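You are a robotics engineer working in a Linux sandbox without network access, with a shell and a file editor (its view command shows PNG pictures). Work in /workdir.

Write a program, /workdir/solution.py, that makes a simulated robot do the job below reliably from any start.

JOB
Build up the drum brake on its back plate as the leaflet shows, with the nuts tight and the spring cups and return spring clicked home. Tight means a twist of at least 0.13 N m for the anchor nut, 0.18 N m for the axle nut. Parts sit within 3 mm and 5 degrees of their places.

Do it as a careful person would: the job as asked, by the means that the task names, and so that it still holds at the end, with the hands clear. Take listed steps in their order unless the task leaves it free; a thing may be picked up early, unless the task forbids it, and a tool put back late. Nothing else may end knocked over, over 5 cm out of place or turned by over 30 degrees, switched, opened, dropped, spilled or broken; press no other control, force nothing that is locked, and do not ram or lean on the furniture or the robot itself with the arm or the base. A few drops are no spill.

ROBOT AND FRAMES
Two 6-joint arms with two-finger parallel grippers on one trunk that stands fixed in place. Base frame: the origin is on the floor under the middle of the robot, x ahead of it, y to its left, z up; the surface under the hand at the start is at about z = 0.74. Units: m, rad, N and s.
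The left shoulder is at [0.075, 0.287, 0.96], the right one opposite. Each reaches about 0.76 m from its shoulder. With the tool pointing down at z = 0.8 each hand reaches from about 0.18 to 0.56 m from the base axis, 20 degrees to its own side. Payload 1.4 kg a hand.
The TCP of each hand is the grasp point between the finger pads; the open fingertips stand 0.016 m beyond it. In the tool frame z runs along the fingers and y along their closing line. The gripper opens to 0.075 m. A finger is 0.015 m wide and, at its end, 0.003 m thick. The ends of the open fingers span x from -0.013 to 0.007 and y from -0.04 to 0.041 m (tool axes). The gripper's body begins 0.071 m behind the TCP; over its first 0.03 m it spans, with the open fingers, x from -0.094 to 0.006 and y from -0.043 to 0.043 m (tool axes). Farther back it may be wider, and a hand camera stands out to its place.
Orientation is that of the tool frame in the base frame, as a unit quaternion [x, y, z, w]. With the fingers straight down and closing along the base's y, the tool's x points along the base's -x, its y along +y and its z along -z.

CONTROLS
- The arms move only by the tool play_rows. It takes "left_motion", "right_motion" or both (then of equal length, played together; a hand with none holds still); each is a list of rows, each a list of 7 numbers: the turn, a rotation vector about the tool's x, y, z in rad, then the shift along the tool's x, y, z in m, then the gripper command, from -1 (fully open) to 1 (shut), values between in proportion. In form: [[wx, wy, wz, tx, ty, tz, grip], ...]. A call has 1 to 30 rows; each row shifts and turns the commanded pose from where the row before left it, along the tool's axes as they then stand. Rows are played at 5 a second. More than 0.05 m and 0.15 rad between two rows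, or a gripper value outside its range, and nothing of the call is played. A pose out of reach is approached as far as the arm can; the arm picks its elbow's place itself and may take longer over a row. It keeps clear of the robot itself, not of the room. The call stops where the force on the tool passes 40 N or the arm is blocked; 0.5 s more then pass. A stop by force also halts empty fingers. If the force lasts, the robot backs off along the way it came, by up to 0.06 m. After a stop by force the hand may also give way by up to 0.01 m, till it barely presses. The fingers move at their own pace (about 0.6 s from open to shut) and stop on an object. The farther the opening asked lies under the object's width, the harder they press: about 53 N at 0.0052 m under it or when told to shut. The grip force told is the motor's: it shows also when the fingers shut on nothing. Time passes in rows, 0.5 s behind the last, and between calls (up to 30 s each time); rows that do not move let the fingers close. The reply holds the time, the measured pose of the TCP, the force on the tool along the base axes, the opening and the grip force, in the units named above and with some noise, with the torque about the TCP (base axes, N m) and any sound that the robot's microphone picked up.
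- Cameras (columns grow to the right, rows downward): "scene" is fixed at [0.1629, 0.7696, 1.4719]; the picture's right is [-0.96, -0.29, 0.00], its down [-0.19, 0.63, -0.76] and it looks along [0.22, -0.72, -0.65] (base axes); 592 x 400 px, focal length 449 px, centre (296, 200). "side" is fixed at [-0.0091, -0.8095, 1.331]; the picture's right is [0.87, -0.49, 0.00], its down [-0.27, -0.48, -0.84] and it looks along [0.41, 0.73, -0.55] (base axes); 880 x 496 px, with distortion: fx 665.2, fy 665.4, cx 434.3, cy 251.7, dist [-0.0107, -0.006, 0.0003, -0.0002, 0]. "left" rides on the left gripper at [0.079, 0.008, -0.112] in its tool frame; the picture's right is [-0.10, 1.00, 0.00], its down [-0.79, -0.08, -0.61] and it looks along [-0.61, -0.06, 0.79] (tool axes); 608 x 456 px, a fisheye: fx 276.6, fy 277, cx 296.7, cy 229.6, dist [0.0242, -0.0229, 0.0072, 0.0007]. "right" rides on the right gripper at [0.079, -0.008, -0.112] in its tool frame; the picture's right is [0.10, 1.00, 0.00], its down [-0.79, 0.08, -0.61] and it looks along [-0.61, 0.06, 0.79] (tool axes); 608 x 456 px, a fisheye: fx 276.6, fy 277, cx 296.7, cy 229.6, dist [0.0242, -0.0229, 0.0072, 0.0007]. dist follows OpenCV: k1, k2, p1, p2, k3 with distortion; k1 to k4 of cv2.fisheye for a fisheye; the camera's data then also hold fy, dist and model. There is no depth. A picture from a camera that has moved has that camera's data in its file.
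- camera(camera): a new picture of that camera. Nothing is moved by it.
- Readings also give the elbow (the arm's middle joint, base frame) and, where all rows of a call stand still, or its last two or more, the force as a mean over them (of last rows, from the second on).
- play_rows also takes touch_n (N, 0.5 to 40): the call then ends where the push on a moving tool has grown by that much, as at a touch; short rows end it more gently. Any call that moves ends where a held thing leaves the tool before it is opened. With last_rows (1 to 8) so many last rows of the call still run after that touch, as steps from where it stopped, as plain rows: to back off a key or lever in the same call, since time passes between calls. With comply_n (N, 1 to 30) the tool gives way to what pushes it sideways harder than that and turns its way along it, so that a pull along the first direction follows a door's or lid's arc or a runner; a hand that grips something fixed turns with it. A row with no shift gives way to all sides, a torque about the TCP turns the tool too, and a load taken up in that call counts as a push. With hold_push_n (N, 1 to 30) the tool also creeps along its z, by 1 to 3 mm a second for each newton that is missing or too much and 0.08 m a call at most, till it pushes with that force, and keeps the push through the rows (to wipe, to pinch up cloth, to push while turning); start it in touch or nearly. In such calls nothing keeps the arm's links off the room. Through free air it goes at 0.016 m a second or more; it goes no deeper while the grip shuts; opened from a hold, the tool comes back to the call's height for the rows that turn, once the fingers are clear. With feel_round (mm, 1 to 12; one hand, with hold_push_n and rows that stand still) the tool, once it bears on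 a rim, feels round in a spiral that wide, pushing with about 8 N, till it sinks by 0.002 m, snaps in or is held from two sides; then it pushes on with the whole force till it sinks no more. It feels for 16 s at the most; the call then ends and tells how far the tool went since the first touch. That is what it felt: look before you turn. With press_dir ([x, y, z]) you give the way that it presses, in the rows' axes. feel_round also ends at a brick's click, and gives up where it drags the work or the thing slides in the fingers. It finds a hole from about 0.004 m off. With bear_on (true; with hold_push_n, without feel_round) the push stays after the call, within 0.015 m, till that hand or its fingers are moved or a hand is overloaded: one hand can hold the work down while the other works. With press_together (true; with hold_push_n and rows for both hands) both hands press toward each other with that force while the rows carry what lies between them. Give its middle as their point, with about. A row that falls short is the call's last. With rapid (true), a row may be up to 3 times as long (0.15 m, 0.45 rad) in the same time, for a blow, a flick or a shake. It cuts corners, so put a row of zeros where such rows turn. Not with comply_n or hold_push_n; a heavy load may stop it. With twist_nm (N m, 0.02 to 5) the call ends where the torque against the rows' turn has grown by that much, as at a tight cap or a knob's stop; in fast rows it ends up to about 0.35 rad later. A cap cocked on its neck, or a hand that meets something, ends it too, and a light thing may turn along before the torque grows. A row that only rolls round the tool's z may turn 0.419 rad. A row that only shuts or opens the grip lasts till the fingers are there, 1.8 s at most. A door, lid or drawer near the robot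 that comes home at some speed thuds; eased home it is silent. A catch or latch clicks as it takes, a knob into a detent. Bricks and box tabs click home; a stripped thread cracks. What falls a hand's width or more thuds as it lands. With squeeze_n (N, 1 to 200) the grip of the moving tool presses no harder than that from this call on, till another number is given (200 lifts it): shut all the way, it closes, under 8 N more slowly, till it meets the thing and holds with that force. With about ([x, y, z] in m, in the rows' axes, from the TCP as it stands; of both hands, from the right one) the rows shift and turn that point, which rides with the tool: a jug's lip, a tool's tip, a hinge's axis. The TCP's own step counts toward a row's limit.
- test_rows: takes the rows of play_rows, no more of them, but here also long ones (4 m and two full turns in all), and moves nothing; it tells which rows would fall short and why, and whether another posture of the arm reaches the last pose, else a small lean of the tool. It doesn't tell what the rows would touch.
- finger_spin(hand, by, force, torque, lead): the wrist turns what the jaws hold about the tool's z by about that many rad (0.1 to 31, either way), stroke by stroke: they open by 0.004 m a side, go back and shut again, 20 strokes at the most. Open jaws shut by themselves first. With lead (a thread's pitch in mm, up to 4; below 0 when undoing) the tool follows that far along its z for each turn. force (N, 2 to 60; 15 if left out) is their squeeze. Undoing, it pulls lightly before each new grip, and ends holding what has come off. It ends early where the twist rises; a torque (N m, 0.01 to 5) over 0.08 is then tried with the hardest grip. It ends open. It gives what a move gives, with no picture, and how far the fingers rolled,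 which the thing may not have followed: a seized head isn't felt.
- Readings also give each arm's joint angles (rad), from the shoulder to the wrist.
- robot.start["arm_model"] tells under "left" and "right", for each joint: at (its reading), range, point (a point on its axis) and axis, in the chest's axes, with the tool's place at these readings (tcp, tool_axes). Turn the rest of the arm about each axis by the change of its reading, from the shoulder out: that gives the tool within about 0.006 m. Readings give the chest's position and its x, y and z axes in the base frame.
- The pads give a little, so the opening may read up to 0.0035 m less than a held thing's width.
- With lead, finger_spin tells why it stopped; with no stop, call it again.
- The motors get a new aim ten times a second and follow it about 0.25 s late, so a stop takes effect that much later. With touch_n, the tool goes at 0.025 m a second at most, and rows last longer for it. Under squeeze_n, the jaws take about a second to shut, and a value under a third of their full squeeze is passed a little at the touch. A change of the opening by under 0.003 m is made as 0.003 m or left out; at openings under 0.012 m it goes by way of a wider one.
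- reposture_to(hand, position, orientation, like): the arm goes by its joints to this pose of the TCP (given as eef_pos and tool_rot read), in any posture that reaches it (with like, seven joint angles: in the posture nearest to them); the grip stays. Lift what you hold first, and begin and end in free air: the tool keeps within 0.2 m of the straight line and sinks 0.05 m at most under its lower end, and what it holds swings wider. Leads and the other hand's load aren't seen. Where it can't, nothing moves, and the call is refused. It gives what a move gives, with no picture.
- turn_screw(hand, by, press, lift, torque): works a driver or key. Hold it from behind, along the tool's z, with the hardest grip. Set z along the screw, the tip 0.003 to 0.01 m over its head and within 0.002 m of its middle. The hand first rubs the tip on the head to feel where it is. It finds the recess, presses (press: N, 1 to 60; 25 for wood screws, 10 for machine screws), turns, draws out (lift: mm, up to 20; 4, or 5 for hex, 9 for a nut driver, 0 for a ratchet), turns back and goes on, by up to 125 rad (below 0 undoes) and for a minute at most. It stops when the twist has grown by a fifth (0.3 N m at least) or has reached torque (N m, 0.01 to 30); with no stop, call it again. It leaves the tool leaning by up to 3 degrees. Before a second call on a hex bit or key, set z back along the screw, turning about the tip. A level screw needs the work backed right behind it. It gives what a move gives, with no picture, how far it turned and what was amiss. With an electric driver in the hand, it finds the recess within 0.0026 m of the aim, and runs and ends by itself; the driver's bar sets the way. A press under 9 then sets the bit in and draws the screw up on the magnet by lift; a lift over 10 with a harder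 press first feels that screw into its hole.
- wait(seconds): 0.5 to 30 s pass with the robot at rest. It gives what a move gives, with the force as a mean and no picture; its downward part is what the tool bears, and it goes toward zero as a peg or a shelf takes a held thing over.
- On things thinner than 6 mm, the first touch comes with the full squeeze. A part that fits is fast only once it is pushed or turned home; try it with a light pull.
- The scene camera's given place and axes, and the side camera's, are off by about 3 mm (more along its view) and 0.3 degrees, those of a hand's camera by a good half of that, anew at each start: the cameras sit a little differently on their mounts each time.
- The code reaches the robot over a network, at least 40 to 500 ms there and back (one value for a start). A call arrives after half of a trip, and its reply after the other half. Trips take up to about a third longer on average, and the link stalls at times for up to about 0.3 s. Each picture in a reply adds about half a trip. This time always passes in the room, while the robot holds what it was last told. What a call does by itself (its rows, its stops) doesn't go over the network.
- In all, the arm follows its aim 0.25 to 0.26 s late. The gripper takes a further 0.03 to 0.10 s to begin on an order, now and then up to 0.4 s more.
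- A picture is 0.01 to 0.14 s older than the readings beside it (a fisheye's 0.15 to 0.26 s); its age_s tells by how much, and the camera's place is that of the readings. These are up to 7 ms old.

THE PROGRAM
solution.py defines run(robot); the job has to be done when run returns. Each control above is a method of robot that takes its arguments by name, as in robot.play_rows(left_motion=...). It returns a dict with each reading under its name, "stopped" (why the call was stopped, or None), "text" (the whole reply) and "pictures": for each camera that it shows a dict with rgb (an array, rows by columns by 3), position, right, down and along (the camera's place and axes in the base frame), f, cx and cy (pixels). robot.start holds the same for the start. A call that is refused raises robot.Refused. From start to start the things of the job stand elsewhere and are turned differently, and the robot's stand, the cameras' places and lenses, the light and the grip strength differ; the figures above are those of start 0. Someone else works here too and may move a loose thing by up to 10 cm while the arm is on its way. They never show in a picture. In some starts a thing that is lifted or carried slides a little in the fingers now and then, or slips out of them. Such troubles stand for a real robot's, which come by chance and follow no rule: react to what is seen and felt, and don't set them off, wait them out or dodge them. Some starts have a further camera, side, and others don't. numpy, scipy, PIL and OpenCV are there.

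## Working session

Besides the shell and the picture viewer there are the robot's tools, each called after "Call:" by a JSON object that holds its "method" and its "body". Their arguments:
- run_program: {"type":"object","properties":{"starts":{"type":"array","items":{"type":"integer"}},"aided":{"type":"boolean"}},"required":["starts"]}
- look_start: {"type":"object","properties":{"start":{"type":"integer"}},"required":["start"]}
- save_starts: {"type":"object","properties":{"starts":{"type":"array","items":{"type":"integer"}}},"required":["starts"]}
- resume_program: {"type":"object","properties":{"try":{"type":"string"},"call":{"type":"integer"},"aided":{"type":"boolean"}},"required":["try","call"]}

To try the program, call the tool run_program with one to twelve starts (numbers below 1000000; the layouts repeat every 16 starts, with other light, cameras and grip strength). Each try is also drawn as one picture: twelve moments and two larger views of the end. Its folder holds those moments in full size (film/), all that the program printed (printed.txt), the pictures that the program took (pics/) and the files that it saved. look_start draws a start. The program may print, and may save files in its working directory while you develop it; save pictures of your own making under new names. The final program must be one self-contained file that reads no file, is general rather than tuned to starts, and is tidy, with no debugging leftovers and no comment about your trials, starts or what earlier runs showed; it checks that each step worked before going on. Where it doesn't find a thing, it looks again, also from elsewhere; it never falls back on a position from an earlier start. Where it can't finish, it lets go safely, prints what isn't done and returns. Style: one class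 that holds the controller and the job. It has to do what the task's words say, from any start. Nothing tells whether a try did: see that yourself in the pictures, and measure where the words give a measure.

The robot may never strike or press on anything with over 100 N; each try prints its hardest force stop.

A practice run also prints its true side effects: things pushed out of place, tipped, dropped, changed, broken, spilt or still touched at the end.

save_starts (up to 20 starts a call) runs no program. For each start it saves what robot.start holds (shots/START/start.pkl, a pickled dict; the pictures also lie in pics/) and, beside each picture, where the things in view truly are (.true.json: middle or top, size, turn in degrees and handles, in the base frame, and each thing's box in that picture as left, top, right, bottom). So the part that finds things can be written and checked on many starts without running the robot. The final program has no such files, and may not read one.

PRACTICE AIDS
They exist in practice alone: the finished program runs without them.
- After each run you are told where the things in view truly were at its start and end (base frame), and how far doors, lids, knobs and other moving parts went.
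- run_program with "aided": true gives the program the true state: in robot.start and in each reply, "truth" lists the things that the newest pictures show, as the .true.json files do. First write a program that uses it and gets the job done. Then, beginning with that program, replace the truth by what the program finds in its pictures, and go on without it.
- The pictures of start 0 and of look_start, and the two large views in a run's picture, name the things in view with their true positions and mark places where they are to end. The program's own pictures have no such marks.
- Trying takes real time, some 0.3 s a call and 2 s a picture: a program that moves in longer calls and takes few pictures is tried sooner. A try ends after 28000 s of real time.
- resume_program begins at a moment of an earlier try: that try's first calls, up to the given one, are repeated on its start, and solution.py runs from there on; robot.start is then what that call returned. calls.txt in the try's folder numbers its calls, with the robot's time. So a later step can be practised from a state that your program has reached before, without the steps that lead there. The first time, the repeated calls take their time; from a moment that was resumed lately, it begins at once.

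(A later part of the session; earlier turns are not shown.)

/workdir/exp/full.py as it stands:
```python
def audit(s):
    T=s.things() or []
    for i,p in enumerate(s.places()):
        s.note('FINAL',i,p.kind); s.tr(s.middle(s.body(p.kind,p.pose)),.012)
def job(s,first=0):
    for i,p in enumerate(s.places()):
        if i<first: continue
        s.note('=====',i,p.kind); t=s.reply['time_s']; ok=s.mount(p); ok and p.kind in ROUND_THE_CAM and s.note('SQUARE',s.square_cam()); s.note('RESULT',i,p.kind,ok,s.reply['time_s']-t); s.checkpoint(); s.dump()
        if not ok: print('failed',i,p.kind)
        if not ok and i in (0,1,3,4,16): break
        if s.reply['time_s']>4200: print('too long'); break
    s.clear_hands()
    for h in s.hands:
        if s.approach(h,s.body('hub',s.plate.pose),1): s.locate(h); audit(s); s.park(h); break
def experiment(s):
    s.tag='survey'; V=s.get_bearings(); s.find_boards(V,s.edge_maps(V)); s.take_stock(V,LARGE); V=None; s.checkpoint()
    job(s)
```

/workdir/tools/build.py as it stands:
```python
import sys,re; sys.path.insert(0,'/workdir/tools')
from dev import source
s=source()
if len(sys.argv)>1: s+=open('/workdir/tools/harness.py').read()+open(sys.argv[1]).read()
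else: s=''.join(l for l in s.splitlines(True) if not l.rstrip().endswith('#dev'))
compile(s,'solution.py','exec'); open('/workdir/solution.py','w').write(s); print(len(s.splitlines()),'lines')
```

Call:
{"method": "run_program", "body": {"starts": [13,29,61,93,109,7,23,103,119,9,14,4], "aided": true}}

```text
start 13: the program ran to its end; ended at 403 s after 131 calls; force stops 0; side effects: none; picture: runs/030_start13/film.png
truly, at the start (base frame, m): anchor bush middle [0.474, 0.373, 0.762], turned 146.0 degrees; left trailer brakeshoe middle [0.614, 0.313, 0.769], turned -90.0 degrees; cam roller middle [0.744, 0.299, 0.747], turned 73.0 degrees; blue steady spring middle [0.58, 0.175, 0.759], turned -90.0 degrees; anchor bush middle [0.369, -0.175, 0.75], turned 96.0 degrees; right trailer brakeshoe middle [0.615, -0.363, 0.769], turned -90.0 degrees; cam roller middle [0.664, -0.255, 0.759], turned 180.0 degrees; blue steady spring middle [0.58, -0.225, 0.759], turned -90.0 degrees; flanged cam bush middle [0.414, 0.085, 0.75], turned -1.0 degrees; brake camshaft middle [0.482, 0.282, 0.777], turned -116.0 degrees; anchor link middle [0.472, 0.193, 0.762], turned -90.0 degrees; alloy hub middle [0.407, -0.385, 0.778], turned -53.0 degrees; black axle washer middle [0.445, -0.24, 0.762], turned -90.0 degrees; spring cup middle [0.619, 0.228, 0.756], turned -105.0 degrees; anchor nut middle [0.407, 0.447, 0.745], turned -132.0 degrees; spring cup middle [0.384, -0.023, 0.744], turned -14.0 degrees
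truly, at the end (base frame, m): anchor bush middle [0.474, 0.373, 0.762], turned 146.0 degrees; left trailer brakeshoe middle [0.555, 0.035, 0.807], turned -89.0 degrees; cam roller middle [0.744, 0.299, 0.747], turned 73.0 degrees; blue steady spring middle [0.58, 0.175, 0.759], turned -90.0 degrees; anchor bush middle [0.369, -0.175, 0.75], turned 96.0 degrees; right trailer brakeshoe middle [0.553, -0.085, 0.807], turned -89.0 degrees; cam roller middle [0.664, -0.255, 0.759], turned 180.0 degrees; blue steady spring middle [0.58, -0.225, 0.759], turned -90.0 degrees; flanged cam bush middle [0.414, 0.085, 0.75], turned -1.0 degrees; brake camshaft middle [0.482, 0.282, 0.777], turned -116.0 degrees; anchor link middle [0.472, 0.193, 0.762], turned -90.0 degrees; alloy hub middle [0.407, -0.385, 0.778], turned -53.0 degrees; black axle washer middle [0.445, -0.24, 0.762], turned -90.0 degrees; spring cup middle [0.619, 0.228, 0.756], turned -105.0 degrees; anchor nut middle [0.407, 0.447, 0.745], turned -132.0 degrees; spring cup middle [0.384, -0.023, 0.744], turned -14.0 degrees
The brake is built up.

start 29: the program ran to its end; ended at 378 s after 132 calls; force stops 0; side effects: none; picture: runs/030_start29/film.png
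truly, at the start (base frame, m): anchor bush middle [0.474, 0.373, 0.762], turned 146.0 degrees; left trailer brakeshoe middle [0.614, 0.313, 0.769], turned -90.0 degrees; cam roller middle [0.744, 0.299, 0.747], turned 73.0 degrees; blue steady spring middle [0.58, 0.175, 0.759], turned -90.0 degrees; anchor bush middle [0.369, -0.175, 0.75], turned 96.0 degrees; right trailer brakeshoe middle [0.614, -0.363, 0.769], turned -90.0 degrees; cam roller middle [0.664, -0.255, 0.759], turned 179.0 degrees; blue steady spring middle [0.58, -0.225, 0.759], turned -90.0 degrees; flanged cam bush middle [0.414, 0.085, 0.75], turned -1.0 degrees; brake camshaft middle [0.482, 0.282, 0.777], turned -116.0 degrees; anchor link middle [0.472, 0.193, 0.762], turned -90.0 degrees; alloy hub middle [0.407, -0.385, 0.778], turned -53.0 degrees; black axle washer middle [0.445, -0.24, 0.762], turned -90.0 degrees; spring cup middle [0.619, 0.228, 0.756], turned -105.0 degrees; anchor nut middle [0.407, 0.446, 0.745], turned -132.0 degrees; spring cup middle [0.384, -0.024, 0.744], turned -14.0 degrees
truly, at the end (base frame, m): anchor bush middle [0.474, 0.373, 0.762], turned 146.0 degrees; left trailer brakeshoe middle [0.556, 0.035, 0.807], turned -89.0 degrees; cam roller middle [0.744, 0.299, 0.747], turned 73.0 degrees; blue steady spring middle [0.58, 0.175, 0.759], turned -90.0 degrees; anchor bush middle [0.369, -0.175, 0.75], turned 96.0 degrees; right trailer brakeshoe middle [0.554, -0.085, 0.807], turned -89.0 degrees; cam roller middle [0.664, -0.255, 0.759], turned 180.0 degrees; blue steady spring middle [0.58, -0.225, 0.759], turned -90.0 degrees; flanged cam bush middle [0.414, 0.085, 0.75], turned -1.0 degrees; brake camshaft middle [0.482, 0.282, 0.777], turned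 -116.0 degrees; anchor link middle [0.472, 0.193, 0.762], turned -90.0 degrees; alloy hub middle [0.407, -0.385, 0.778], turned -53.0 degrees; black axle washer middle [0.445, -0.24, 0.762], turned -90.0 degrees; spring cup middle [0.619, 0.228, 0.756], turned -105.0 degrees; anchor nut middle [0.407, 0.446, 0.745], turned -132.0 degrees; spring cup middle [0.384, -0.024, 0.744], turned -14.0 degrees
The brake is built up.

start 61: the program ran to its end; ended at 360 s after 127 calls; force stops 0; side effects: none; picture: runs/030_start61/film.png
truly, at the start (base frame, m): anchor bush middle [0.474, 0.373, 0.762], turned 146.0 degrees; left trailer brakeshoe middle [0.614, 0.313, 0.769], turned -90.0 degrees; cam roller middle [0.744, 0.299, 0.747], turned 73.0 degrees; blue steady spring middle [0.58, 0.175, 0.759], turned -90.0 degrees; anchor bush middle [0.369, -0.175, 0.75], turned 96.0 degrees; right trailer brakeshoe middle [0.614, -0.363, 0.769], turned -90.0 degrees; cam roller middle [0.664, -0.255, 0.759], turned 179.0 degrees; blue steady spring middle [0.58, -0.225, 0.759], turned -90.0 degrees; flanged cam bush middle [0.414, 0.085, 0.75], turned -1.0 degrees; brake camshaft middle [0.482, 0.282, 0.777], turned -116.0 degrees; anchor link middle [0.472, 0.193, 0.762], turned -90.0 degrees; alloy hub middle [0.407, -0.385, 0.778], turned -53.0 degrees; black axle washer middle [0.445, -0.24, 0.762], turned -90.0 degrees; spring cup middle [0.619, 0.228, 0.756], turned -105.0 degrees; anchor nut middle [0.407, 0.446, 0.745], turned -132.0 degrees; spring cup middle [0.384, -0.024, 0.744], turned -14.0 degrees
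truly, at the end (base frame, m): anchor bush middle [0.474, 0.373, 0.762], turned 146.0 degrees; left trailer brakeshoe middle [0.554, 0.036, 0.807], turned -89.0 degrees; cam roller middle [0.744, 0.299, 0.747], turned 73.0 degrees; blue steady spring middle [0.58, 0.175, 0.759], turned -90.0 degrees; anchor bush middle [0.369, -0.175, 0.75], turned 96.0 degrees; right trailer brakeshoe middle [0.555, -0.085, 0.807], turned -89.0 degrees; cam roller middle [0.664, -0.255, 0.759], turned 179.0 degrees; blue steady spring middle [0.58, -0.225, 0.759], turned -90.0 degrees; flanged cam bush middle [0.414, 0.085, 0.75], turned -1.0 degrees; brake camshaft middle [0.482, 0.282, 0.777], turned -116.0 degrees; anchor link middle [0.472, 0.193, 0.762], turned -90.0 degrees; alloy hub middle [0.407, -0.385, 0.778], turned -53.0 degrees; black axle washer middle [0.445, -0.24, 0.762], turned -90.0 degrees; spring cup middle [0.619, 0.228, 0.756], turned -105.0 degrees; anchor nut middle [0.407, 0.446, 0.745], turned -132.0 degrees; spring cup middle [0.384, -0.024, 0.744], turned -14.0 degrees
The brake is built up.

start 93: the program ran to its end; ended at 367 s after 121 calls; force stops 0; side effects: none; picture: runs/030_start93/film.png
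truly, at the start (base frame, m): anchor bush middle [0.474, 0.373, 0.762], turned 146.0 degrees; left trailer brakeshoe middle [0.614, 0.313, 0.769], turned -90.0 degrees; cam roller middle [0.744, 0.299, 0.747], turned 73.0 degrees; blue steady spring middle [0.58, 0.175, 0.759], turned -90.0 degrees; anchor bush middle [0.369, -0.175, 0.75], turned 96.0 degrees; right trailer brakeshoe middle [0.615, -0.363, 0.769], turned -90.0 degrees; cam roller middle [0.664, -0.255, 0.759], turned 180.0 degrees; blue steady spring middle [0.58, -0.225, 0.759], turned -90.0 degrees; flanged cam bush middle [0.414, 0.085, 0.75], turned -1.0 degrees; brake camshaft middle [0.482, 0.282, 0.777], turned -116.0 degrees; anchor link middle [0.472, 0.193, 0.762], turned -90.0 degrees; alloy hub middle [0.407, -0.385, 0.778], turned -53.0 degrees; black axle washer middle [0.445, -0.24, 0.762], turned -90.0 degrees; spring cup middle [0.619, 0.228, 0.756], turned -105.0 degrees; anchor nut middle [0.407, 0.447, 0.745], turned -132.0 degrees; spring cup middle [0.384, -0.023, 0.744], turned -14.0 degrees
truly, at the end (base frame, m): anchor bush middle [0.474, 0.373, 0.762], turned 146.0 degrees; left trailer brakeshoe middle [0.556, 0.035, 0.807], turned -89.0 degrees; cam roller middle [0.744, 0.299, 0.747], turned 73.0 degrees; blue steady spring middle [0.58, 0.175, 0.759], turned -90.0 degrees; anchor bush middle [0.369, -0.175, 0.75], turned 96.0 degrees; right trailer brakeshoe middle [0.554, -0.085, 0.807], turned -89.0 degrees; cam roller middle [0.664, -0.255, 0.759], turned 180.0 degrees; blue steady spring middle [0.58, -0.225, 0.759], turned -90.0 degrees; flanged cam bush middle [0.414, 0.085, 0.75], turned -1.0 degrees; brake camshaft middle [0.482, 0.282, 0.777], turned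 -116.0 degrees; anchor link middle [0.472, 0.193, 0.762], turned -90.0 degrees; alloy hub middle [0.407, -0.385, 0.778], turned -53.0 degrees; black axle washer middle [0.445, -0.24, 0.762], turned -90.0 degrees; spring cup middle [0.619, 0.228, 0.756], turned -105.0 degrees; anchor nut middle [0.407, 0.447, 0.745], turned -132.0 degrees; spring cup middle [0.384, -0.023, 0.744], turned -14.0 degrees
The brake is built up.

start 109: the program ran to its end; ended at 409 s after 137 calls; force stops 0; side effects: none; picture: runs/030_start109/film.png
truly, at the start (base frame, m): anchor bush middle [0.474, 0.373, 0.762], turned 146.0 degrees; left trailer brakeshoe middle [0.614, 0.313, 0.769], turned -90.0 degrees; cam roller middle [0.744, 0.299, 0.747], turned 73.0 degrees; blue steady spring middle [0.58, 0.175, 0.759], turned -90.0 degrees; anchor bush middle [0.369, -0.175, 0.75], turned 96.0 degrees; right trailer brakeshoe middle [0.615, -0.363, 0.769], turned -90.0 degrees; cam roller middle [0.664, -0.255, 0.759], turned 180.0 degrees; blue steady spring middle [0.58, -0.225, 0.759], turned -90.0 degrees; flanged cam bush middle [0.414, 0.085, 0.75], turned -1.0 degrees; brake camshaft middle [0.482, 0.282, 0.777], turned -116.0 degrees; anchor link middle [0.472, 0.193, 0.762], turned -90.0 degrees; alloy hub middle [0.407, -0.385, 0.778], turned -53.0 degrees; black axle washer middle [0.445, -0.24, 0.762], turned -90.0 degrees; spring cup middle [0.619, 0.228, 0.756], turned -105.0 degrees; anchor nut middle [0.407, 0.447, 0.745], turned -132.0 degrees; spring cup middle [0.384, -0.023, 0.744], turned -14.0 degrees
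truly, at the end (base frame, m): anchor bush middle [0.474, 0.373, 0.762], turned 146.0 degrees; left trailer brakeshoe middle [0.555, 0.035, 0.807], turned -89.0 degrees; cam roller middle [0.744, 0.299, 0.747], turned 73.0 degrees; blue steady spring middle [0.58, 0.175, 0.759], turned -90.0 degrees; anchor bush middle [0.369, -0.175, 0.75], turned 96.0 degrees; right trailer brakeshoe middle [0.555, -0.086, 0.807], turned -91.0 degrees; cam roller middle [0.664, -0.255, 0.759], turned 180.0 degrees; blue steady spring middle [0.58, -0.225, 0.759], turned -90.0 degrees; flanged cam bush middle [0.414, 0.085, 0.75], turned -1.0 degrees; brake camshaft middle [0.482, 0.282, 0.777], turned -116.0 degrees; anchor link middle [0.472, 0.193, 0.762], turned -90.0 degrees; alloy hub middle [0.407, -0.385, 0.778], turned -53.0 degrees; black axle washer middle [0.445, -0.24, 0.762], turned -90.0 degrees; spring cup middle [0.619, 0.228, 0.756], turned -105.0 degrees; anchor nut middle [0.407, 0.447, 0.745], turned -132.0 degrees; spring cup middle [0.384, -0.023, 0.744], turned -14.0 degrees
The brake is built up.

start 7: the program ran to its end; ended at 438 s after 141 calls; force stops 0; side effects: none; picture: runs/030_start7/film.png
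truly, at the start (base frame, m): anchor bush middle [0.605, 0.342, 0.75], turned -107.0 degrees; left trailer brakeshoe middle [0.586, 0.227, 0.77], turned 91.0 degrees; cam roller middle [0.625, 0.127, 0.759], turned -171.0 degrees; blue steady spring middle [0.53, 0.125, 0.759], turned -90.0 degrees; anchor bush middle [0.617, -0.25, 0.762], turned -178.0 degrees; right trailer brakeshoe middle [0.565, -0.413, 0.769], turned -90.0 degrees; cam roller middle [0.329, -0.27, 0.752], turned 127.0 degrees; blue steady spring middle [0.53, -0.275, 0.759], turned -90.0 degrees; flanged cam bush middle [0.413, 0.248, 0.762], turned -19.0 degrees; brake camshaft middle [0.343, -0.045, 0.765], turned -75.0 degrees; anchor link middle [0.422, 0.143, 0.762], turned -90.0 degrees; alloy hub middle [0.395, -0.415, 0.778], turned -90.0 degrees; black axle washer middle [0.395, -0.29, 0.762], turned -90.0 degrees; spring cup middle [0.324, 0.208, 0.744], turned 158.0 degrees; anchor nut middle [0.497, 0.4, 0.745], turned 180.0 degrees; spring cup middle [0.4, -0.223, 0.744], turned 82.0 degrees
truly, at the end (base frame, m): anchor bush middle [0.605, 0.342, 0.75], turned -107.0 degrees; left trailer brakeshoe middle [0.506, -0.015, 0.807], turned -89.0 degrees; cam roller middle [0.625, 0.127, 0.759], turned -171.0 degrees; blue steady spring middle [0.53, 0.125, 0.759], turned -90.0 degrees; anchor bush middle [0.617, -0.25, 0.762], turned -178.0 degrees; right trailer brakeshoe middle [0.565, -0.413, 0.769], turned -90.0 degrees; cam roller middle [0.329, -0.27, 0.752], turned 127.0 degrees; blue steady spring middle [0.53, -0.275, 0.759], turned -90.0 degrees; flanged cam bush middle [0.413, 0.248, 0.762], turned -19.0 degrees; brake camshaft middle [0.343, -0.045, 0.765],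 turned -75.0 degrees; anchor link middle [0.422, 0.143, 0.762], turned -90.0 degrees; alloy hub middle [0.395, -0.415, 0.778], turned -90.0 degrees; black axle washer middle [0.395, -0.29, 0.762], turned -90.0 degrees; spring cup middle [0.324, 0.208, 0.744], turned 158.0 degrees; anchor nut middle [0.497, 0.4, 0.745], turned 180.0 degrees; spring cup middle [0.4, -0.223, 0.744], turned 82.0 degrees
Stopped: time is up
Not done: right shoe

start 23: the program ran to its end; ended at 492 s after 149 calls; force stops 0; side effects: none; picture: runs/030_start23/film.png
truly, at the start (base frame, m): anchor bush middle [0.605, 0.342, 0.75], turned -107.0 degrees; left trailer brakeshoe middle [0.586, 0.227, 0.77], turned 91.0 degrees; cam roller middle [0.625, 0.127, 0.759], turned -171.0 degrees; blue steady spring middle [0.53, 0.125, 0.759], turned -90.0 degrees; anchor bush middle [0.617, -0.25, 0.762], turned -178.0 degrees; right trailer brakeshoe middle [0.565, -0.413, 0.769], turned -90.0 degrees; cam roller middle [0.329, -0.27, 0.752], turned 127.0 degrees; blue steady spring middle [0.53, -0.275, 0.759], turned -90.0 degrees; flanged cam bush middle [0.413, 0.248, 0.762], turned -19.0 degrees; brake camshaft middle [0.343, -0.045, 0.765], turned -75.0 degrees; anchor link middle [0.422, 0.143, 0.762], turned -90.0 degrees; alloy hub middle [0.395, -0.415, 0.778], turned -90.0 degrees; black axle washer middle [0.395, -0.29, 0.762], turned -90.0 degrees; spring cup middle [0.324, 0.208, 0.744], turned 158.0 degrees; anchor nut middle [0.497, 0.4, 0.745], turned 180.0 degrees; spring cup middle [0.4, -0.223, 0.744], turned 82.0 degrees
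truly, at the end (base frame, m): anchor bush middle [0.605, 0.342, 0.75], turned -107.0 degrees; left trailer brakeshoe middle [0.537, 0.246, 0.769], turned -83.0 degrees; cam roller middle [0.625, 0.127, 0.759], turned -171.0 degrees; blue steady spring middle [0.53, 0.125, 0.759], turned -90.0 degrees; anchor bush middle [0.617, -0.25, 0.762], turned -178.0 degrees; right trailer brakeshoe middle [0.565, -0.413, 0.769], turned -90.0 degrees; cam roller middle [0.329, -0.27, 0.752], turned 127.0 degrees; blue steady spring middle [0.53, -0.275, 0.759], turned -90.0 degrees; flanged cam bush middle [0.413, 0.248, 0.762], turned -19.0 degrees; brake camshaft middle [0.343, -0.045, 0.765], turned -75.0 degrees; anchor link middle [0.422, 0.143, 0.762], turned -90.0 degrees; alloy hub middle [0.395, -0.415, 0.778], turned -90.0 degrees; black axle washer middle [0.395, -0.29, 0.762], turned -90.0 degrees; spring cup middle [0.324, 0.208, 0.744], turned 158.0 degrees; anchor nut middle [0.497, 0.4, 0.745], turned 180.0 degrees; spring cup middle [0.4, -0.223, 0.744], turned 82.0 degrees
Stopped: time is up
Not done: left shoe, right shoe

start 103: the program ran to its end; ended at 538 s after 182 calls; force stops 0; side effects: none; picture: runs/030_start103/film.png
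truly, at the start (base frame, m): anchor bush middle [0.605, 0.342, 0.75], turned -107.0 degrees; left trailer brakeshoe middle [0.586, 0.227, 0.77], turned 91.0 degrees; cam roller middle [0.625, 0.127, 0.759], turned -171.0 degrees; blue steady spring middle [0.53, 0.125, 0.759], turned -90.0 degrees; anchor bush middle [0.617, -0.25, 0.762], turned -178.0 degrees; right trailer brakeshoe middle [0.565, -0.413, 0.769], turned -90.0 degrees; cam roller middle [0.329, -0.27, 0.752], turned 127.0 degrees; blue steady spring middle [0.53, -0.275, 0.759], turned -90.0 degrees; flanged cam bush middle [0.413, 0.248, 0.762], turned -19.0 degrees; brake camshaft middle [0.343, -0.045, 0.765], turned -75.0 degrees; anchor link middle [0.422, 0.143, 0.762], turned -90.0 degrees; alloy hub middle [0.395, -0.415, 0.778], turned -90.0 degrees; black axle washer middle [0.395, -0.29, 0.762], turned -90.0 degrees; spring cup middle [0.324, 0.208, 0.744], turned 158.0 degrees; anchor nut middle [0.497, 0.4, 0.745], turned 180.0 degrees; spring cup middle [0.4, -0.223, 0.744], turned 82.0 degrees
truly, at the end (base frame, m): anchor bush middle [0.605, 0.342, 0.75], turned -107.0 degrees; left trailer brakeshoe middle [0.505, -0.015, 0.807], turned -89.0 degrees; cam roller middle [0.625, 0.127, 0.759], turned -171.0 degrees; blue steady spring middle [0.53, 0.125, 0.759], turned -90.0 degrees; anchor bush middle [0.617, -0.25, 0.762], turned -178.0 degrees; right trailer brakeshoe middle [0.496, -0.376, 0.769], turned -135.0 degrees; cam roller middle [0.329, -0.27, 0.752], turned 125.0 degrees; blue steady spring middle [0.53, -0.275, 0.759], turned -90.0 degrees; flanged cam bush middle [0.413, 0.248, 0.762], turned -19.0 degrees; brake camshaft middle [0.343, -0.045, 0.765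], turned -75.0 degrees; anchor link middle [0.422, 0.143, 0.762], turned -90.0 degrees; alloy hub middle [0.391, -0.414, 0.778], turned -93.0 degrees; black axle washer middle [0.395, -0.29, 0.762], turned -90.0 degrees; spring cup middle [0.324, 0.208, 0.744], turned 158.0 degrees; anchor nut middle [0.497, 0.4, 0.745], turned 180.0 degrees; spring cup middle [0.4, -0.223, 0.744], turned 82.0 degrees
Stopped: time is up
Not done: right shoe

start 119: the program ran to its end; ended at 433 s after 132 calls; force stops 0; side effects: none; picture: runs/030_start119/film.png
truly, at the start (base frame, m): anchor bush middle [0.605, 0.342, 0.75], turned -107.0 degrees; left trailer brakeshoe middle [0.586, 0.227, 0.77], turned 91.0 degrees; cam roller middle [0.625, 0.127, 0.759], turned -171.0 degrees; blue steady spring middle [0.53, 0.125, 0.759], turned -90.0 degrees; anchor bush middle [0.617, -0.25, 0.762], turned -178.0 degrees; right trailer brakeshoe middle [0.565, -0.413, 0.769], turned -90.0 degrees; cam roller middle [0.329, -0.27, 0.752], turned 127.0 degrees; blue steady spring middle [0.53, -0.275, 0.759], turned -90.0 degrees; flanged cam bush middle [0.413, 0.248, 0.762], turned -19.0 degrees; brake camshaft middle [0.343, -0.045, 0.765], turned -75.0 degrees; anchor link middle [0.422, 0.143, 0.762], turned -90.0 degrees; alloy hub middle [0.395, -0.415, 0.778], turned -90.0 degrees; black axle washer middle [0.395, -0.29, 0.762], turned -90.0 degrees; spring cup middle [0.324, 0.208, 0.744], turned 158.0 degrees; anchor nut middle [0.497, 0.4, 0.745], turned 180.0 degrees; spring cup middle [0.4, -0.223, 0.744], turned 82.0 degrees
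truly, at the end (base frame, m): anchor bush middle [0.605, 0.342, 0.75], turned -107.0 degrees; left trailer brakeshoe middle [0.535, 0.226, 0.769], turned 21.0 degrees; cam roller middle [0.625, 0.127, 0.759], turned -171.0 degrees; blue steady spring middle [0.53, 0.125, 0.759], turned -90.0 degrees; anchor bush middle [0.617, -0.25, 0.762], turned -178.0 degrees; right trailer brakeshoe middle [0.565, -0.413, 0.769], turned -90.0 degrees; cam roller middle [0.329, -0.27, 0.752], turned 127.0 degrees; blue steady spring middle [0.53, -0.275, 0.759], turned -90.0 degrees; flanged cam bush middle [0.413, 0.248, 0.762], turned -19.0 degrees; brake camshaft middle [0.343, -0.045, 0.765], turned -75.0 degrees; anchor link middle [0.422, 0.143, 0.762], turned -90.0 degrees; alloy hub middle [0.395, -0.415, 0.778], turned -90.0 degrees; black axle washer middle [0.395, -0.29, 0.762], turned -90.0 degrees; spring cup middle [0.324, 0.208, 0.744], turned 158.0 degrees; anchor nut middle [0.497, 0.4, 0.745], turned 180.0 degrees; spring cup middle [0.4, -0.223, 0.744], turned 82.0 degrees
Stopped: time is up
Not done: left shoe, right shoe

start 9: the program ran to its end; ended at 425 s after 127 calls; force stops 0; side effects: none; picture: runs/030_start9/film.png
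truly, at the start (base frame, m): anchor bush middle [0.614, 0.165, 0.749], turned 0.0 degrees; left trailer brakeshoe middle [0.564, 0.363, 0.769], turned -90.0 degrees; cam roller middle [0.559, 0.277, 0.759], turned -83.0 degrees; blue steady spring middle [0.53, 0.225, 0.759], turned -90.0 degrees; anchor bush middle [0.518, -0.11, 0.749], turned 0.0 degrees; right trailer brakeshoe middle [0.565, -0.313, 0.769], turned -90.0 degrees; cam roller middle [0.631, -0.114, 0.75], turned 1.0 degrees; blue steady spring middle [0.53, -0.175, 0.759], turned -90.0 degrees; flanged cam bush middle [0.346, 0.168, 0.75], turned 76.0 degrees; brake camshaft middle [0.578, 0.462, 0.765], turned -147.0 degrees; anchor link middle [0.422, 0.243, 0.762], turned -90.0 degrees; alloy hub middle [0.395, -0.315, 0.778], turned -90.0 degrees; black axle washer middle [0.395, -0.19, 0.762], turned -90.0 degrees; spring cup middle [0.363, 0.333, 0.756], turned 177.0 degrees; anchor nut middle [0.51, 0.462, 0.745], turned 92.0 degrees; spring cup middle [0.312, -0.281, 0.744], turned 172.0 degrees
truly, at the end (base frame, m): anchor bush middle [0.614, 0.165, 0.749], turned 0.0 degrees; left trailer brakeshoe middle [0.505, 0.085, 0.807], turned -89.0 degrees; cam roller middle [0.559, 0.277, 0.759], turned -83.0 degrees; blue steady spring middle [0.53, 0.225, 0.759], turned -90.0 degrees; anchor bush middle [0.518, -0.11, 0.749], turned 0.0 degrees; right trailer brakeshoe middle [0.504, -0.035, 0.807], turned -90.0 degrees; cam roller middle [0.631, -0.114, 0.75], turned 1.0 degrees; blue steady spring middle [0.53, -0.175, 0.759], turned -90.0 degrees; flanged cam bush middle [0.346, 0.168, 0.75], turned 76.0 degrees; brake camshaft middle [0.578, 0.462, 0.765], turned -147.0 degrees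; anchor link middle [0.422, 0.243, 0.762], turned -90.0 degrees; alloy hub middle [0.395, -0.315, 0.778], turned -90.0 degrees; black axle washer middle [0.395, -0.19, 0.762], turned -90.0 degrees; spring cup middle [0.363, 0.333, 0.756], turned 177.0 degrees; anchor nut middle [0.51, 0.462, 0.745], turned 92.0 degrees; spring cup middle [0.312, -0.281, 0.744], turned 172.0 degrees
Stopped: time is up
The brake is built up.

start 14: the program ran to its end; ended at 411 s after 131 calls; force stops 0; side effects: none; picture: runs/030_start14/film.png
truly, at the start (base frame, m): anchor bush middle [0.489, 0.346, 0.749], turned -180.0 degrees; left trailer brakeshoe middle [0.614, 0.263, 0.769], turned -90.0 degrees; cam roller middle [0.662, 0.17, 0.759], turned 86.0 degrees; blue steady spring middle [0.58, 0.125, 0.759], turned -90.0 degrees; anchor bush middle [0.41, -0.256, 0.762], turned -145.0 degrees; right trailer brakeshoe middle [0.595, -0.426, 0.769], turned -90.0 degrees; cam roller middle [0.484, -0.258, 0.759], turned 108.0 degrees; blue steady spring middle [0.56, -0.288, 0.759], turned -90.0 degrees; flanged cam bush middle [0.611, 0.368, 0.75], turned 161.0 degrees; brake camshaft middle [0.478, 0.387, 0.765], turned 117.0 degrees; anchor link middle [0.472, 0.143, 0.762], turned -90.0 degrees; alloy hub middle [0.425, -0.429, 0.778], turned -90.0 degrees; black axle washer middle [0.425, -0.304, 0.762], turned -90.0 degrees; spring cup middle [0.403, 0.193, 0.756], turned 156.0 degrees; anchor nut middle [0.751, 0.287, 0.745], turned 18.0 degrees; spring cup middle [0.394, -0.151, 0.744], turned -121.0 degrees
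truly, at the end (base frame, m): anchor bush middle [0.489, 0.346, 0.749], turned -180.0 degrees; left trailer brakeshoe middle [0.56, -0.023, 0.822], turned -92.0 degrees; cam roller middle [0.662, 0.17, 0.759], turned 86.0 degrees; blue steady spring middle [0.58, 0.125, 0.759], turned -90.0 degrees; anchor bush middle [0.41, -0.256, 0.762], turned -145.0 degrees; right trailer brakeshoe middle [0.595, -0.426, 0.769], turned -90.0 degrees; cam roller middle [0.484, -0.258, 0.759], turned 108.0 degrees; blue steady spring middle [0.56, -0.288, 0.759], turned -90.0 degrees; flanged cam bush middle [0.611, 0.368, 0.75], turned 161.0 degrees; brake camshaft middle [0.478, 0.387, 0.765], turned 117.0 degrees; anchor link middle [0.472, 0.143, 0.762], turned -90.0 degrees; alloy hub middle [0.425, -0.429, 0.778], turned -90.0 degrees; black axle washer middle [0.425, -0.304, 0.762], turned -90.0 degrees; spring cup middle [0.403, 0.193, 0.756], turned 156.0 degrees; anchor nut middle [0.751, 0.287, 0.745], turned 18.0 degrees; spring cup middle [0.394, -0.151, 0.744], turned -121.0 degrees
Stopped: time is up
Not done: left shoe, right shoe

start 4: the program ran to its end; ended at 398 s after 132 calls; force stops 0; side effects: none; picture: runs/030_start4/film.png
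truly, at the start (base frame, m): anchor bush middle [0.415, 0.129, 0.75], turned -57.0 degrees; left trailer brakeshoe middle [0.664, 0.263, 0.769], turned -90.0 degrees; cam roller middle [0.675, 0.132, 0.759], turned -53.0 degrees; blue steady spring middle [0.63, 0.125, 0.759], turned -90.0 degrees; anchor bush middle [0.45, -0.264, 0.762], turned -2.0 degrees; right trailer brakeshoe middle [0.665, -0.413, 0.769], turned -90.0 degrees; cam roller middle [0.56, -0.274, 0.759], turned 68.0 degrees; blue steady spring middle [0.63, -0.275, 0.759], turned -90.0 degrees; flanged cam bush middle [0.537, 0.369, 0.75], turned -179.0 degrees; brake camshaft middle [0.424, 0.211, 0.765], turned 180.0 degrees; anchor link middle [0.522, 0.143, 0.762], turned -90.0 degrees; alloy hub middle [0.462, -0.431, 0.778], turned -136.0 degrees; black axle washer middle [0.495, -0.29, 0.762], turned -90.0 degrees; spring cup middle [0.726, 0.154, 0.756], turned 157.0 degrees; anchor nut middle [0.415, 0.252, 0.745], turned -91.0 degrees; spring cup middle [0.449, -0.16, 0.744], turned -22.0 degrees
truly, at the end (base frame, m): anchor bush middle [0.415, 0.129, 0.75], turned -57.0 degrees; left trailer brakeshoe middle [0.604, -0.014, 0.807], turned -89.0 degrees; cam roller middle [0.675, 0.132, 0.759], turned -53.0 degrees; blue steady spring middle [0.63, 0.125, 0.759], turned -90.0 degrees; anchor bush middle [0.45, -0.264, 0.762], turned -2.0 degrees; right trailer brakeshoe middle [0.604, -0.135, 0.807], turned -89.0 degrees; cam roller middle [0.56, -0.274, 0.759], turned 68.0 degrees; blue steady spring middle [0.63, -0.275, 0.759], turned -90.0 degrees; flanged cam bush middle [0.537, 0.369, 0.75], turned -179.0 degrees; brake camshaft middle [0.424, 0.211, 0.765], turned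 180.0 degrees; anchor link middle [0.522, 0.143, 0.762], turned -90.0 degrees; alloy hub middle [0.462, -0.431, 0.778], turned -136.0 degrees; black axle washer middle [0.495, -0.29, 0.762], turned -90.0 degrees; spring cup middle [0.726, 0.154, 0.756], turned 157.0 degrees; anchor nut middle [0.415, 0.252, 0.745], turned -91.0 degrees; spring cup middle [0.449, -0.16, 0.744], turned -22.0 degrees
The brake is built up.
```

```bash
cd /workdir; python tools/build.py; wc -l solution.py; cmp solution.py tmp/tidy_030.py && echo same; tail -8 solution.py; python -c "import ast;ast.parse(open('solution.py').read());print('parses')"; grep -nE "_guard|#dev|self\.note|truth|open\(|pickle|np\.load|imwrite|imread" solution.py | head; grep -nE "^class |^def |^import |^from " solution.py
```

```text
2782 lines
2782 solution.py
same
                print("Stopped:", trouble)
                self.take_reply(self.reply, self.hands)
        undone = [place.kind for place in self.places()][self.done:] + ["camshaft set square"] * (not self.cam_square)
        print("Not done: " + ", ".join(undone) if undone else "The brake is built up.")


def run(robot):
    BrakeBuilder(robot).work_through()
parses
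2:import re
3:from itertools import chain, islice, product
4:from types import SimpleNamespace as Record
6:import cv2
7:import numpy as np
8:from scipy.spatial.transform import Rotation
163:class BrakeBuilder:
2781:def run(robot):
```

```bash
cd /workdir; python tools/build.py exp/full.py; timeout 420 python tools/dry.py 35 2>&1 | tail -25; python tools/build.py; cmp solution.py tmp/tidy_030.py && echo "tidy restored"
```

```text
2920 lines
anchor bush True 68 3; anchor bush True 64 3; cam bush True 54 5; left shoe True 79 3; right shoe True 79 3; sq True camshaft True 116 23; sq True roller True 93 24; sq True roller True 95 27; link True 57 2; anchor nut True 455 4; anchor nut True 462 8; steady spring True 65 4; steady spring True 74 3; cup True 65 2; cup True 66 3; sq True return spring True 171 37; hub True 105 5; washer True 73 3; axle nut True 613 4; 2782 lines
tidy restored
```

```bash
cd /workdir; sed -n 1,60p tmp/tidy_030.py; grep -niE "trial|\brun 0|start [0-9]|earlier|debug|TODO" tmp/tidy_030.py | head; grep -n "print(" tmp/tidy_030.py; python -m pyflakes tmp/tidy_030.py 2>&1 | head
```

```text
"""Builds up the drum brake on its back plate with two soft arms and their hand cameras."""
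import re
from itertools import chain, islice, product
from types import SimpleNamespace as Record

import cv2
import numpy as np
from scipy.spatial.transform import Rotation

MM = 0.001
DEG = np.pi / 180
HANDS = ("left", "right")
SIDE = {"left": -1, "right": 1}
UP = np.array([0.0, 0.0, 1.0])
DOWN = np.diag([-1.0, 1.0, -1.0])

# The arm: joint limits, the dead band that friction gives each joint, and the signs of the dither that beats it.
JOINT_LOW = np.array([-2.583, -1.535, 0.46, -1.535, 0.035, -2.059])
JOINT_HIGH = np.array([3.019, 2.059, 3.054, 1.535, 3.106, 2.059])
JOINT_MIDDLE = np.array([0.3, 0.7, 1.5, 1.0, 1.57, 0.0])
JOINT_HOME = np.array([0.0, 0.38, 1.58, 1.18, 1.35, 0.0])
PLAY = np.array([0.45, 1.5, 0.9, 0.8, 0.8, 0.8]) * DEG
DITHER = np.array([0.55, 1.7, -1.25, 0.85, 0.85, 0.9]) * DEG
STIFFNESS = np.array([80.0, 80.0, 80.0, 10.0, 10.0, 10.0])
SHOULDER = {name: np.array([0.06, -0.3 * SIDE[name], 0.96]) for name in HANDS}
# An arm's errors, their usual values and spreads: joint offsets, sag per rad and backlash; the arm's shift and tilt.
ERROR_UNITS = np.r_[np.full(18, DEG), MM, MM, MM, DEG, DEG]
ARM_MEAN = ERROR_UNITS * np.r_[np.zeros(6), 0, 0.3, -0.15, -0.4, -0.35, 0, -0.19, -0.11, -0.04, -0.06, -0.14, -0.11, -1, 0, 2, 0, -1]
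ARM_SPREAD = ERROR_UNITS * np.r_[0.7, 0.8, 0.9, 5, 2.5, 4, 0.2, 0.5, 0.5, 0.4, 0.4, 0.2, np.full(6, 0.08), 2, 2, 2, 0.3, 0.6]
TRUNK = ((0.07, 0.12, 2.0), (0.168, 0.45, 0.862))
WRIST_TO_TCP = np.array([0.044, 0.0, 0.1663])
FULL_OPENING = 0.075
CAMERA_MOUNT = {"left": (0.079, 0.008, -0.1118, -0.4964, -0.5470, 1.6018),
                "right": (0.079, -0.008, -0.1118, -0.5345, -0.4838, 1.4152)}

# A finger in the tool frame, in mm: along z, the span in x and the thickness; and its two outlines as the camera sees them.
FINGER = np.array([[16, -6, 5.5, 3], [10, -10, 6.5, 3.5], [0, -17, 7, 5], [-10, -24, 8, 6.5], [-30, -38, 9, 13],
                   [-45, -52, 10, 20], [-62, -90, 11, 28]])
FINGER_LINES = (((-0.5, -0.3, 16.4), (-7.5, 0, 13.9), (-13.5, -0.5, 4.9), (-33.5, -0.4, -25.1)),
                ((3.5, 4.7, 14.9), (6.5, 5, -0.1), (7.5, 5.6, -10.1), (8, 8.5, -20.1), (8.5, 12.2, -30.1), (9.5, 17.2, -45.1)))

# Hand stances: x, y toward the hand's own side, z, heading toward that side and tilt (degrees).
PARKED = (0.3, 0.4, 0.98, 15, 5)
DETOURS = ((0.36, 0.2, 1.0, -10, 5), (0.4, 0.05, 1.0, -30, 10), PARKED)
SURVEY = ((0.3, 0.44, 0.95, 10, 3), (0.3, 0.26, 0.95, -10, 3), (0.3, 0.07, 0.95, -25, 5), (0.43, 0.07, 0.95, -25, 18),
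          (0.45, 0.25, 0.95, -20, 14), (0.45, 0.43, 0.95, 15, 16), (0.57, 0.41, 0.95, 5, 33), (0.57, 0.25, 0.95, -10, 32),
          (0.54, 0.08, 0.95, -20, 35))

# The patches of the table that a hand looks over again: x from the plate, and y toward the hand's own side.
PATCHES = ((-0.13, 0.43), (0, 0.43), (0.13, 0.43), (0.13, 0.29), (0, 0.29), (-0.13, 0.29), (-0.13, 0.15), (0, 0.15), (0.13, 0.15),
           (0.05, 0.02), (-0.13, 0.02))

TABLE_GUESS = 0.74
PLATE_HEIGHT = 0.05
BOARD_HEIGHT = 0.012
WORK_AREA = (0.17, 0.85, -0.65, 0.65)
MAP_CELL = 0.002
BLOB_FLOOR = 0.15
ROAMING = 0.13

668:            trials = state + np.vstack([np.zeros(6), np.diag(steps)[loose]])
669:            paints = [self.paint(close_up, Record(shape=body.shape, pose=pivot @ self.frame(at[:3], at[3:]) @ local)) for at in trials]
925:        trials = []
933:                trials.append((score, body))
935:        for _, body in sorted(trials, key=lambda trial: -trial[0])[:4]:
1012:        """Gives an earlier view the pose that the arm's present model gives it."""
1348:            trials = [self.laid(kind, (0, 0, yaw * DEG), np.zeros(2), self.table_height()) for yaw in np.arange(-12, 12.1, 1.5)]
1349:            trials = self.sweep(maps, trials, 3, lambda spot: 0.2 < side * (spot[1] - self.plate.pose[1, 3]) < 0.4)
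1350:            for trial in trials:
1351:                self.refine(trial, self.clearest(views, trial, 5), 5 * MM, 0.01 * MM, 0, 0.02, (4, 3, 2, 1.2))
2775:                print("Stopped:", trouble)
2778:        print("Not done: " + ", ".join(undone) if undone else "The brake is built up.")
python3.13: No module named pyflakes
```

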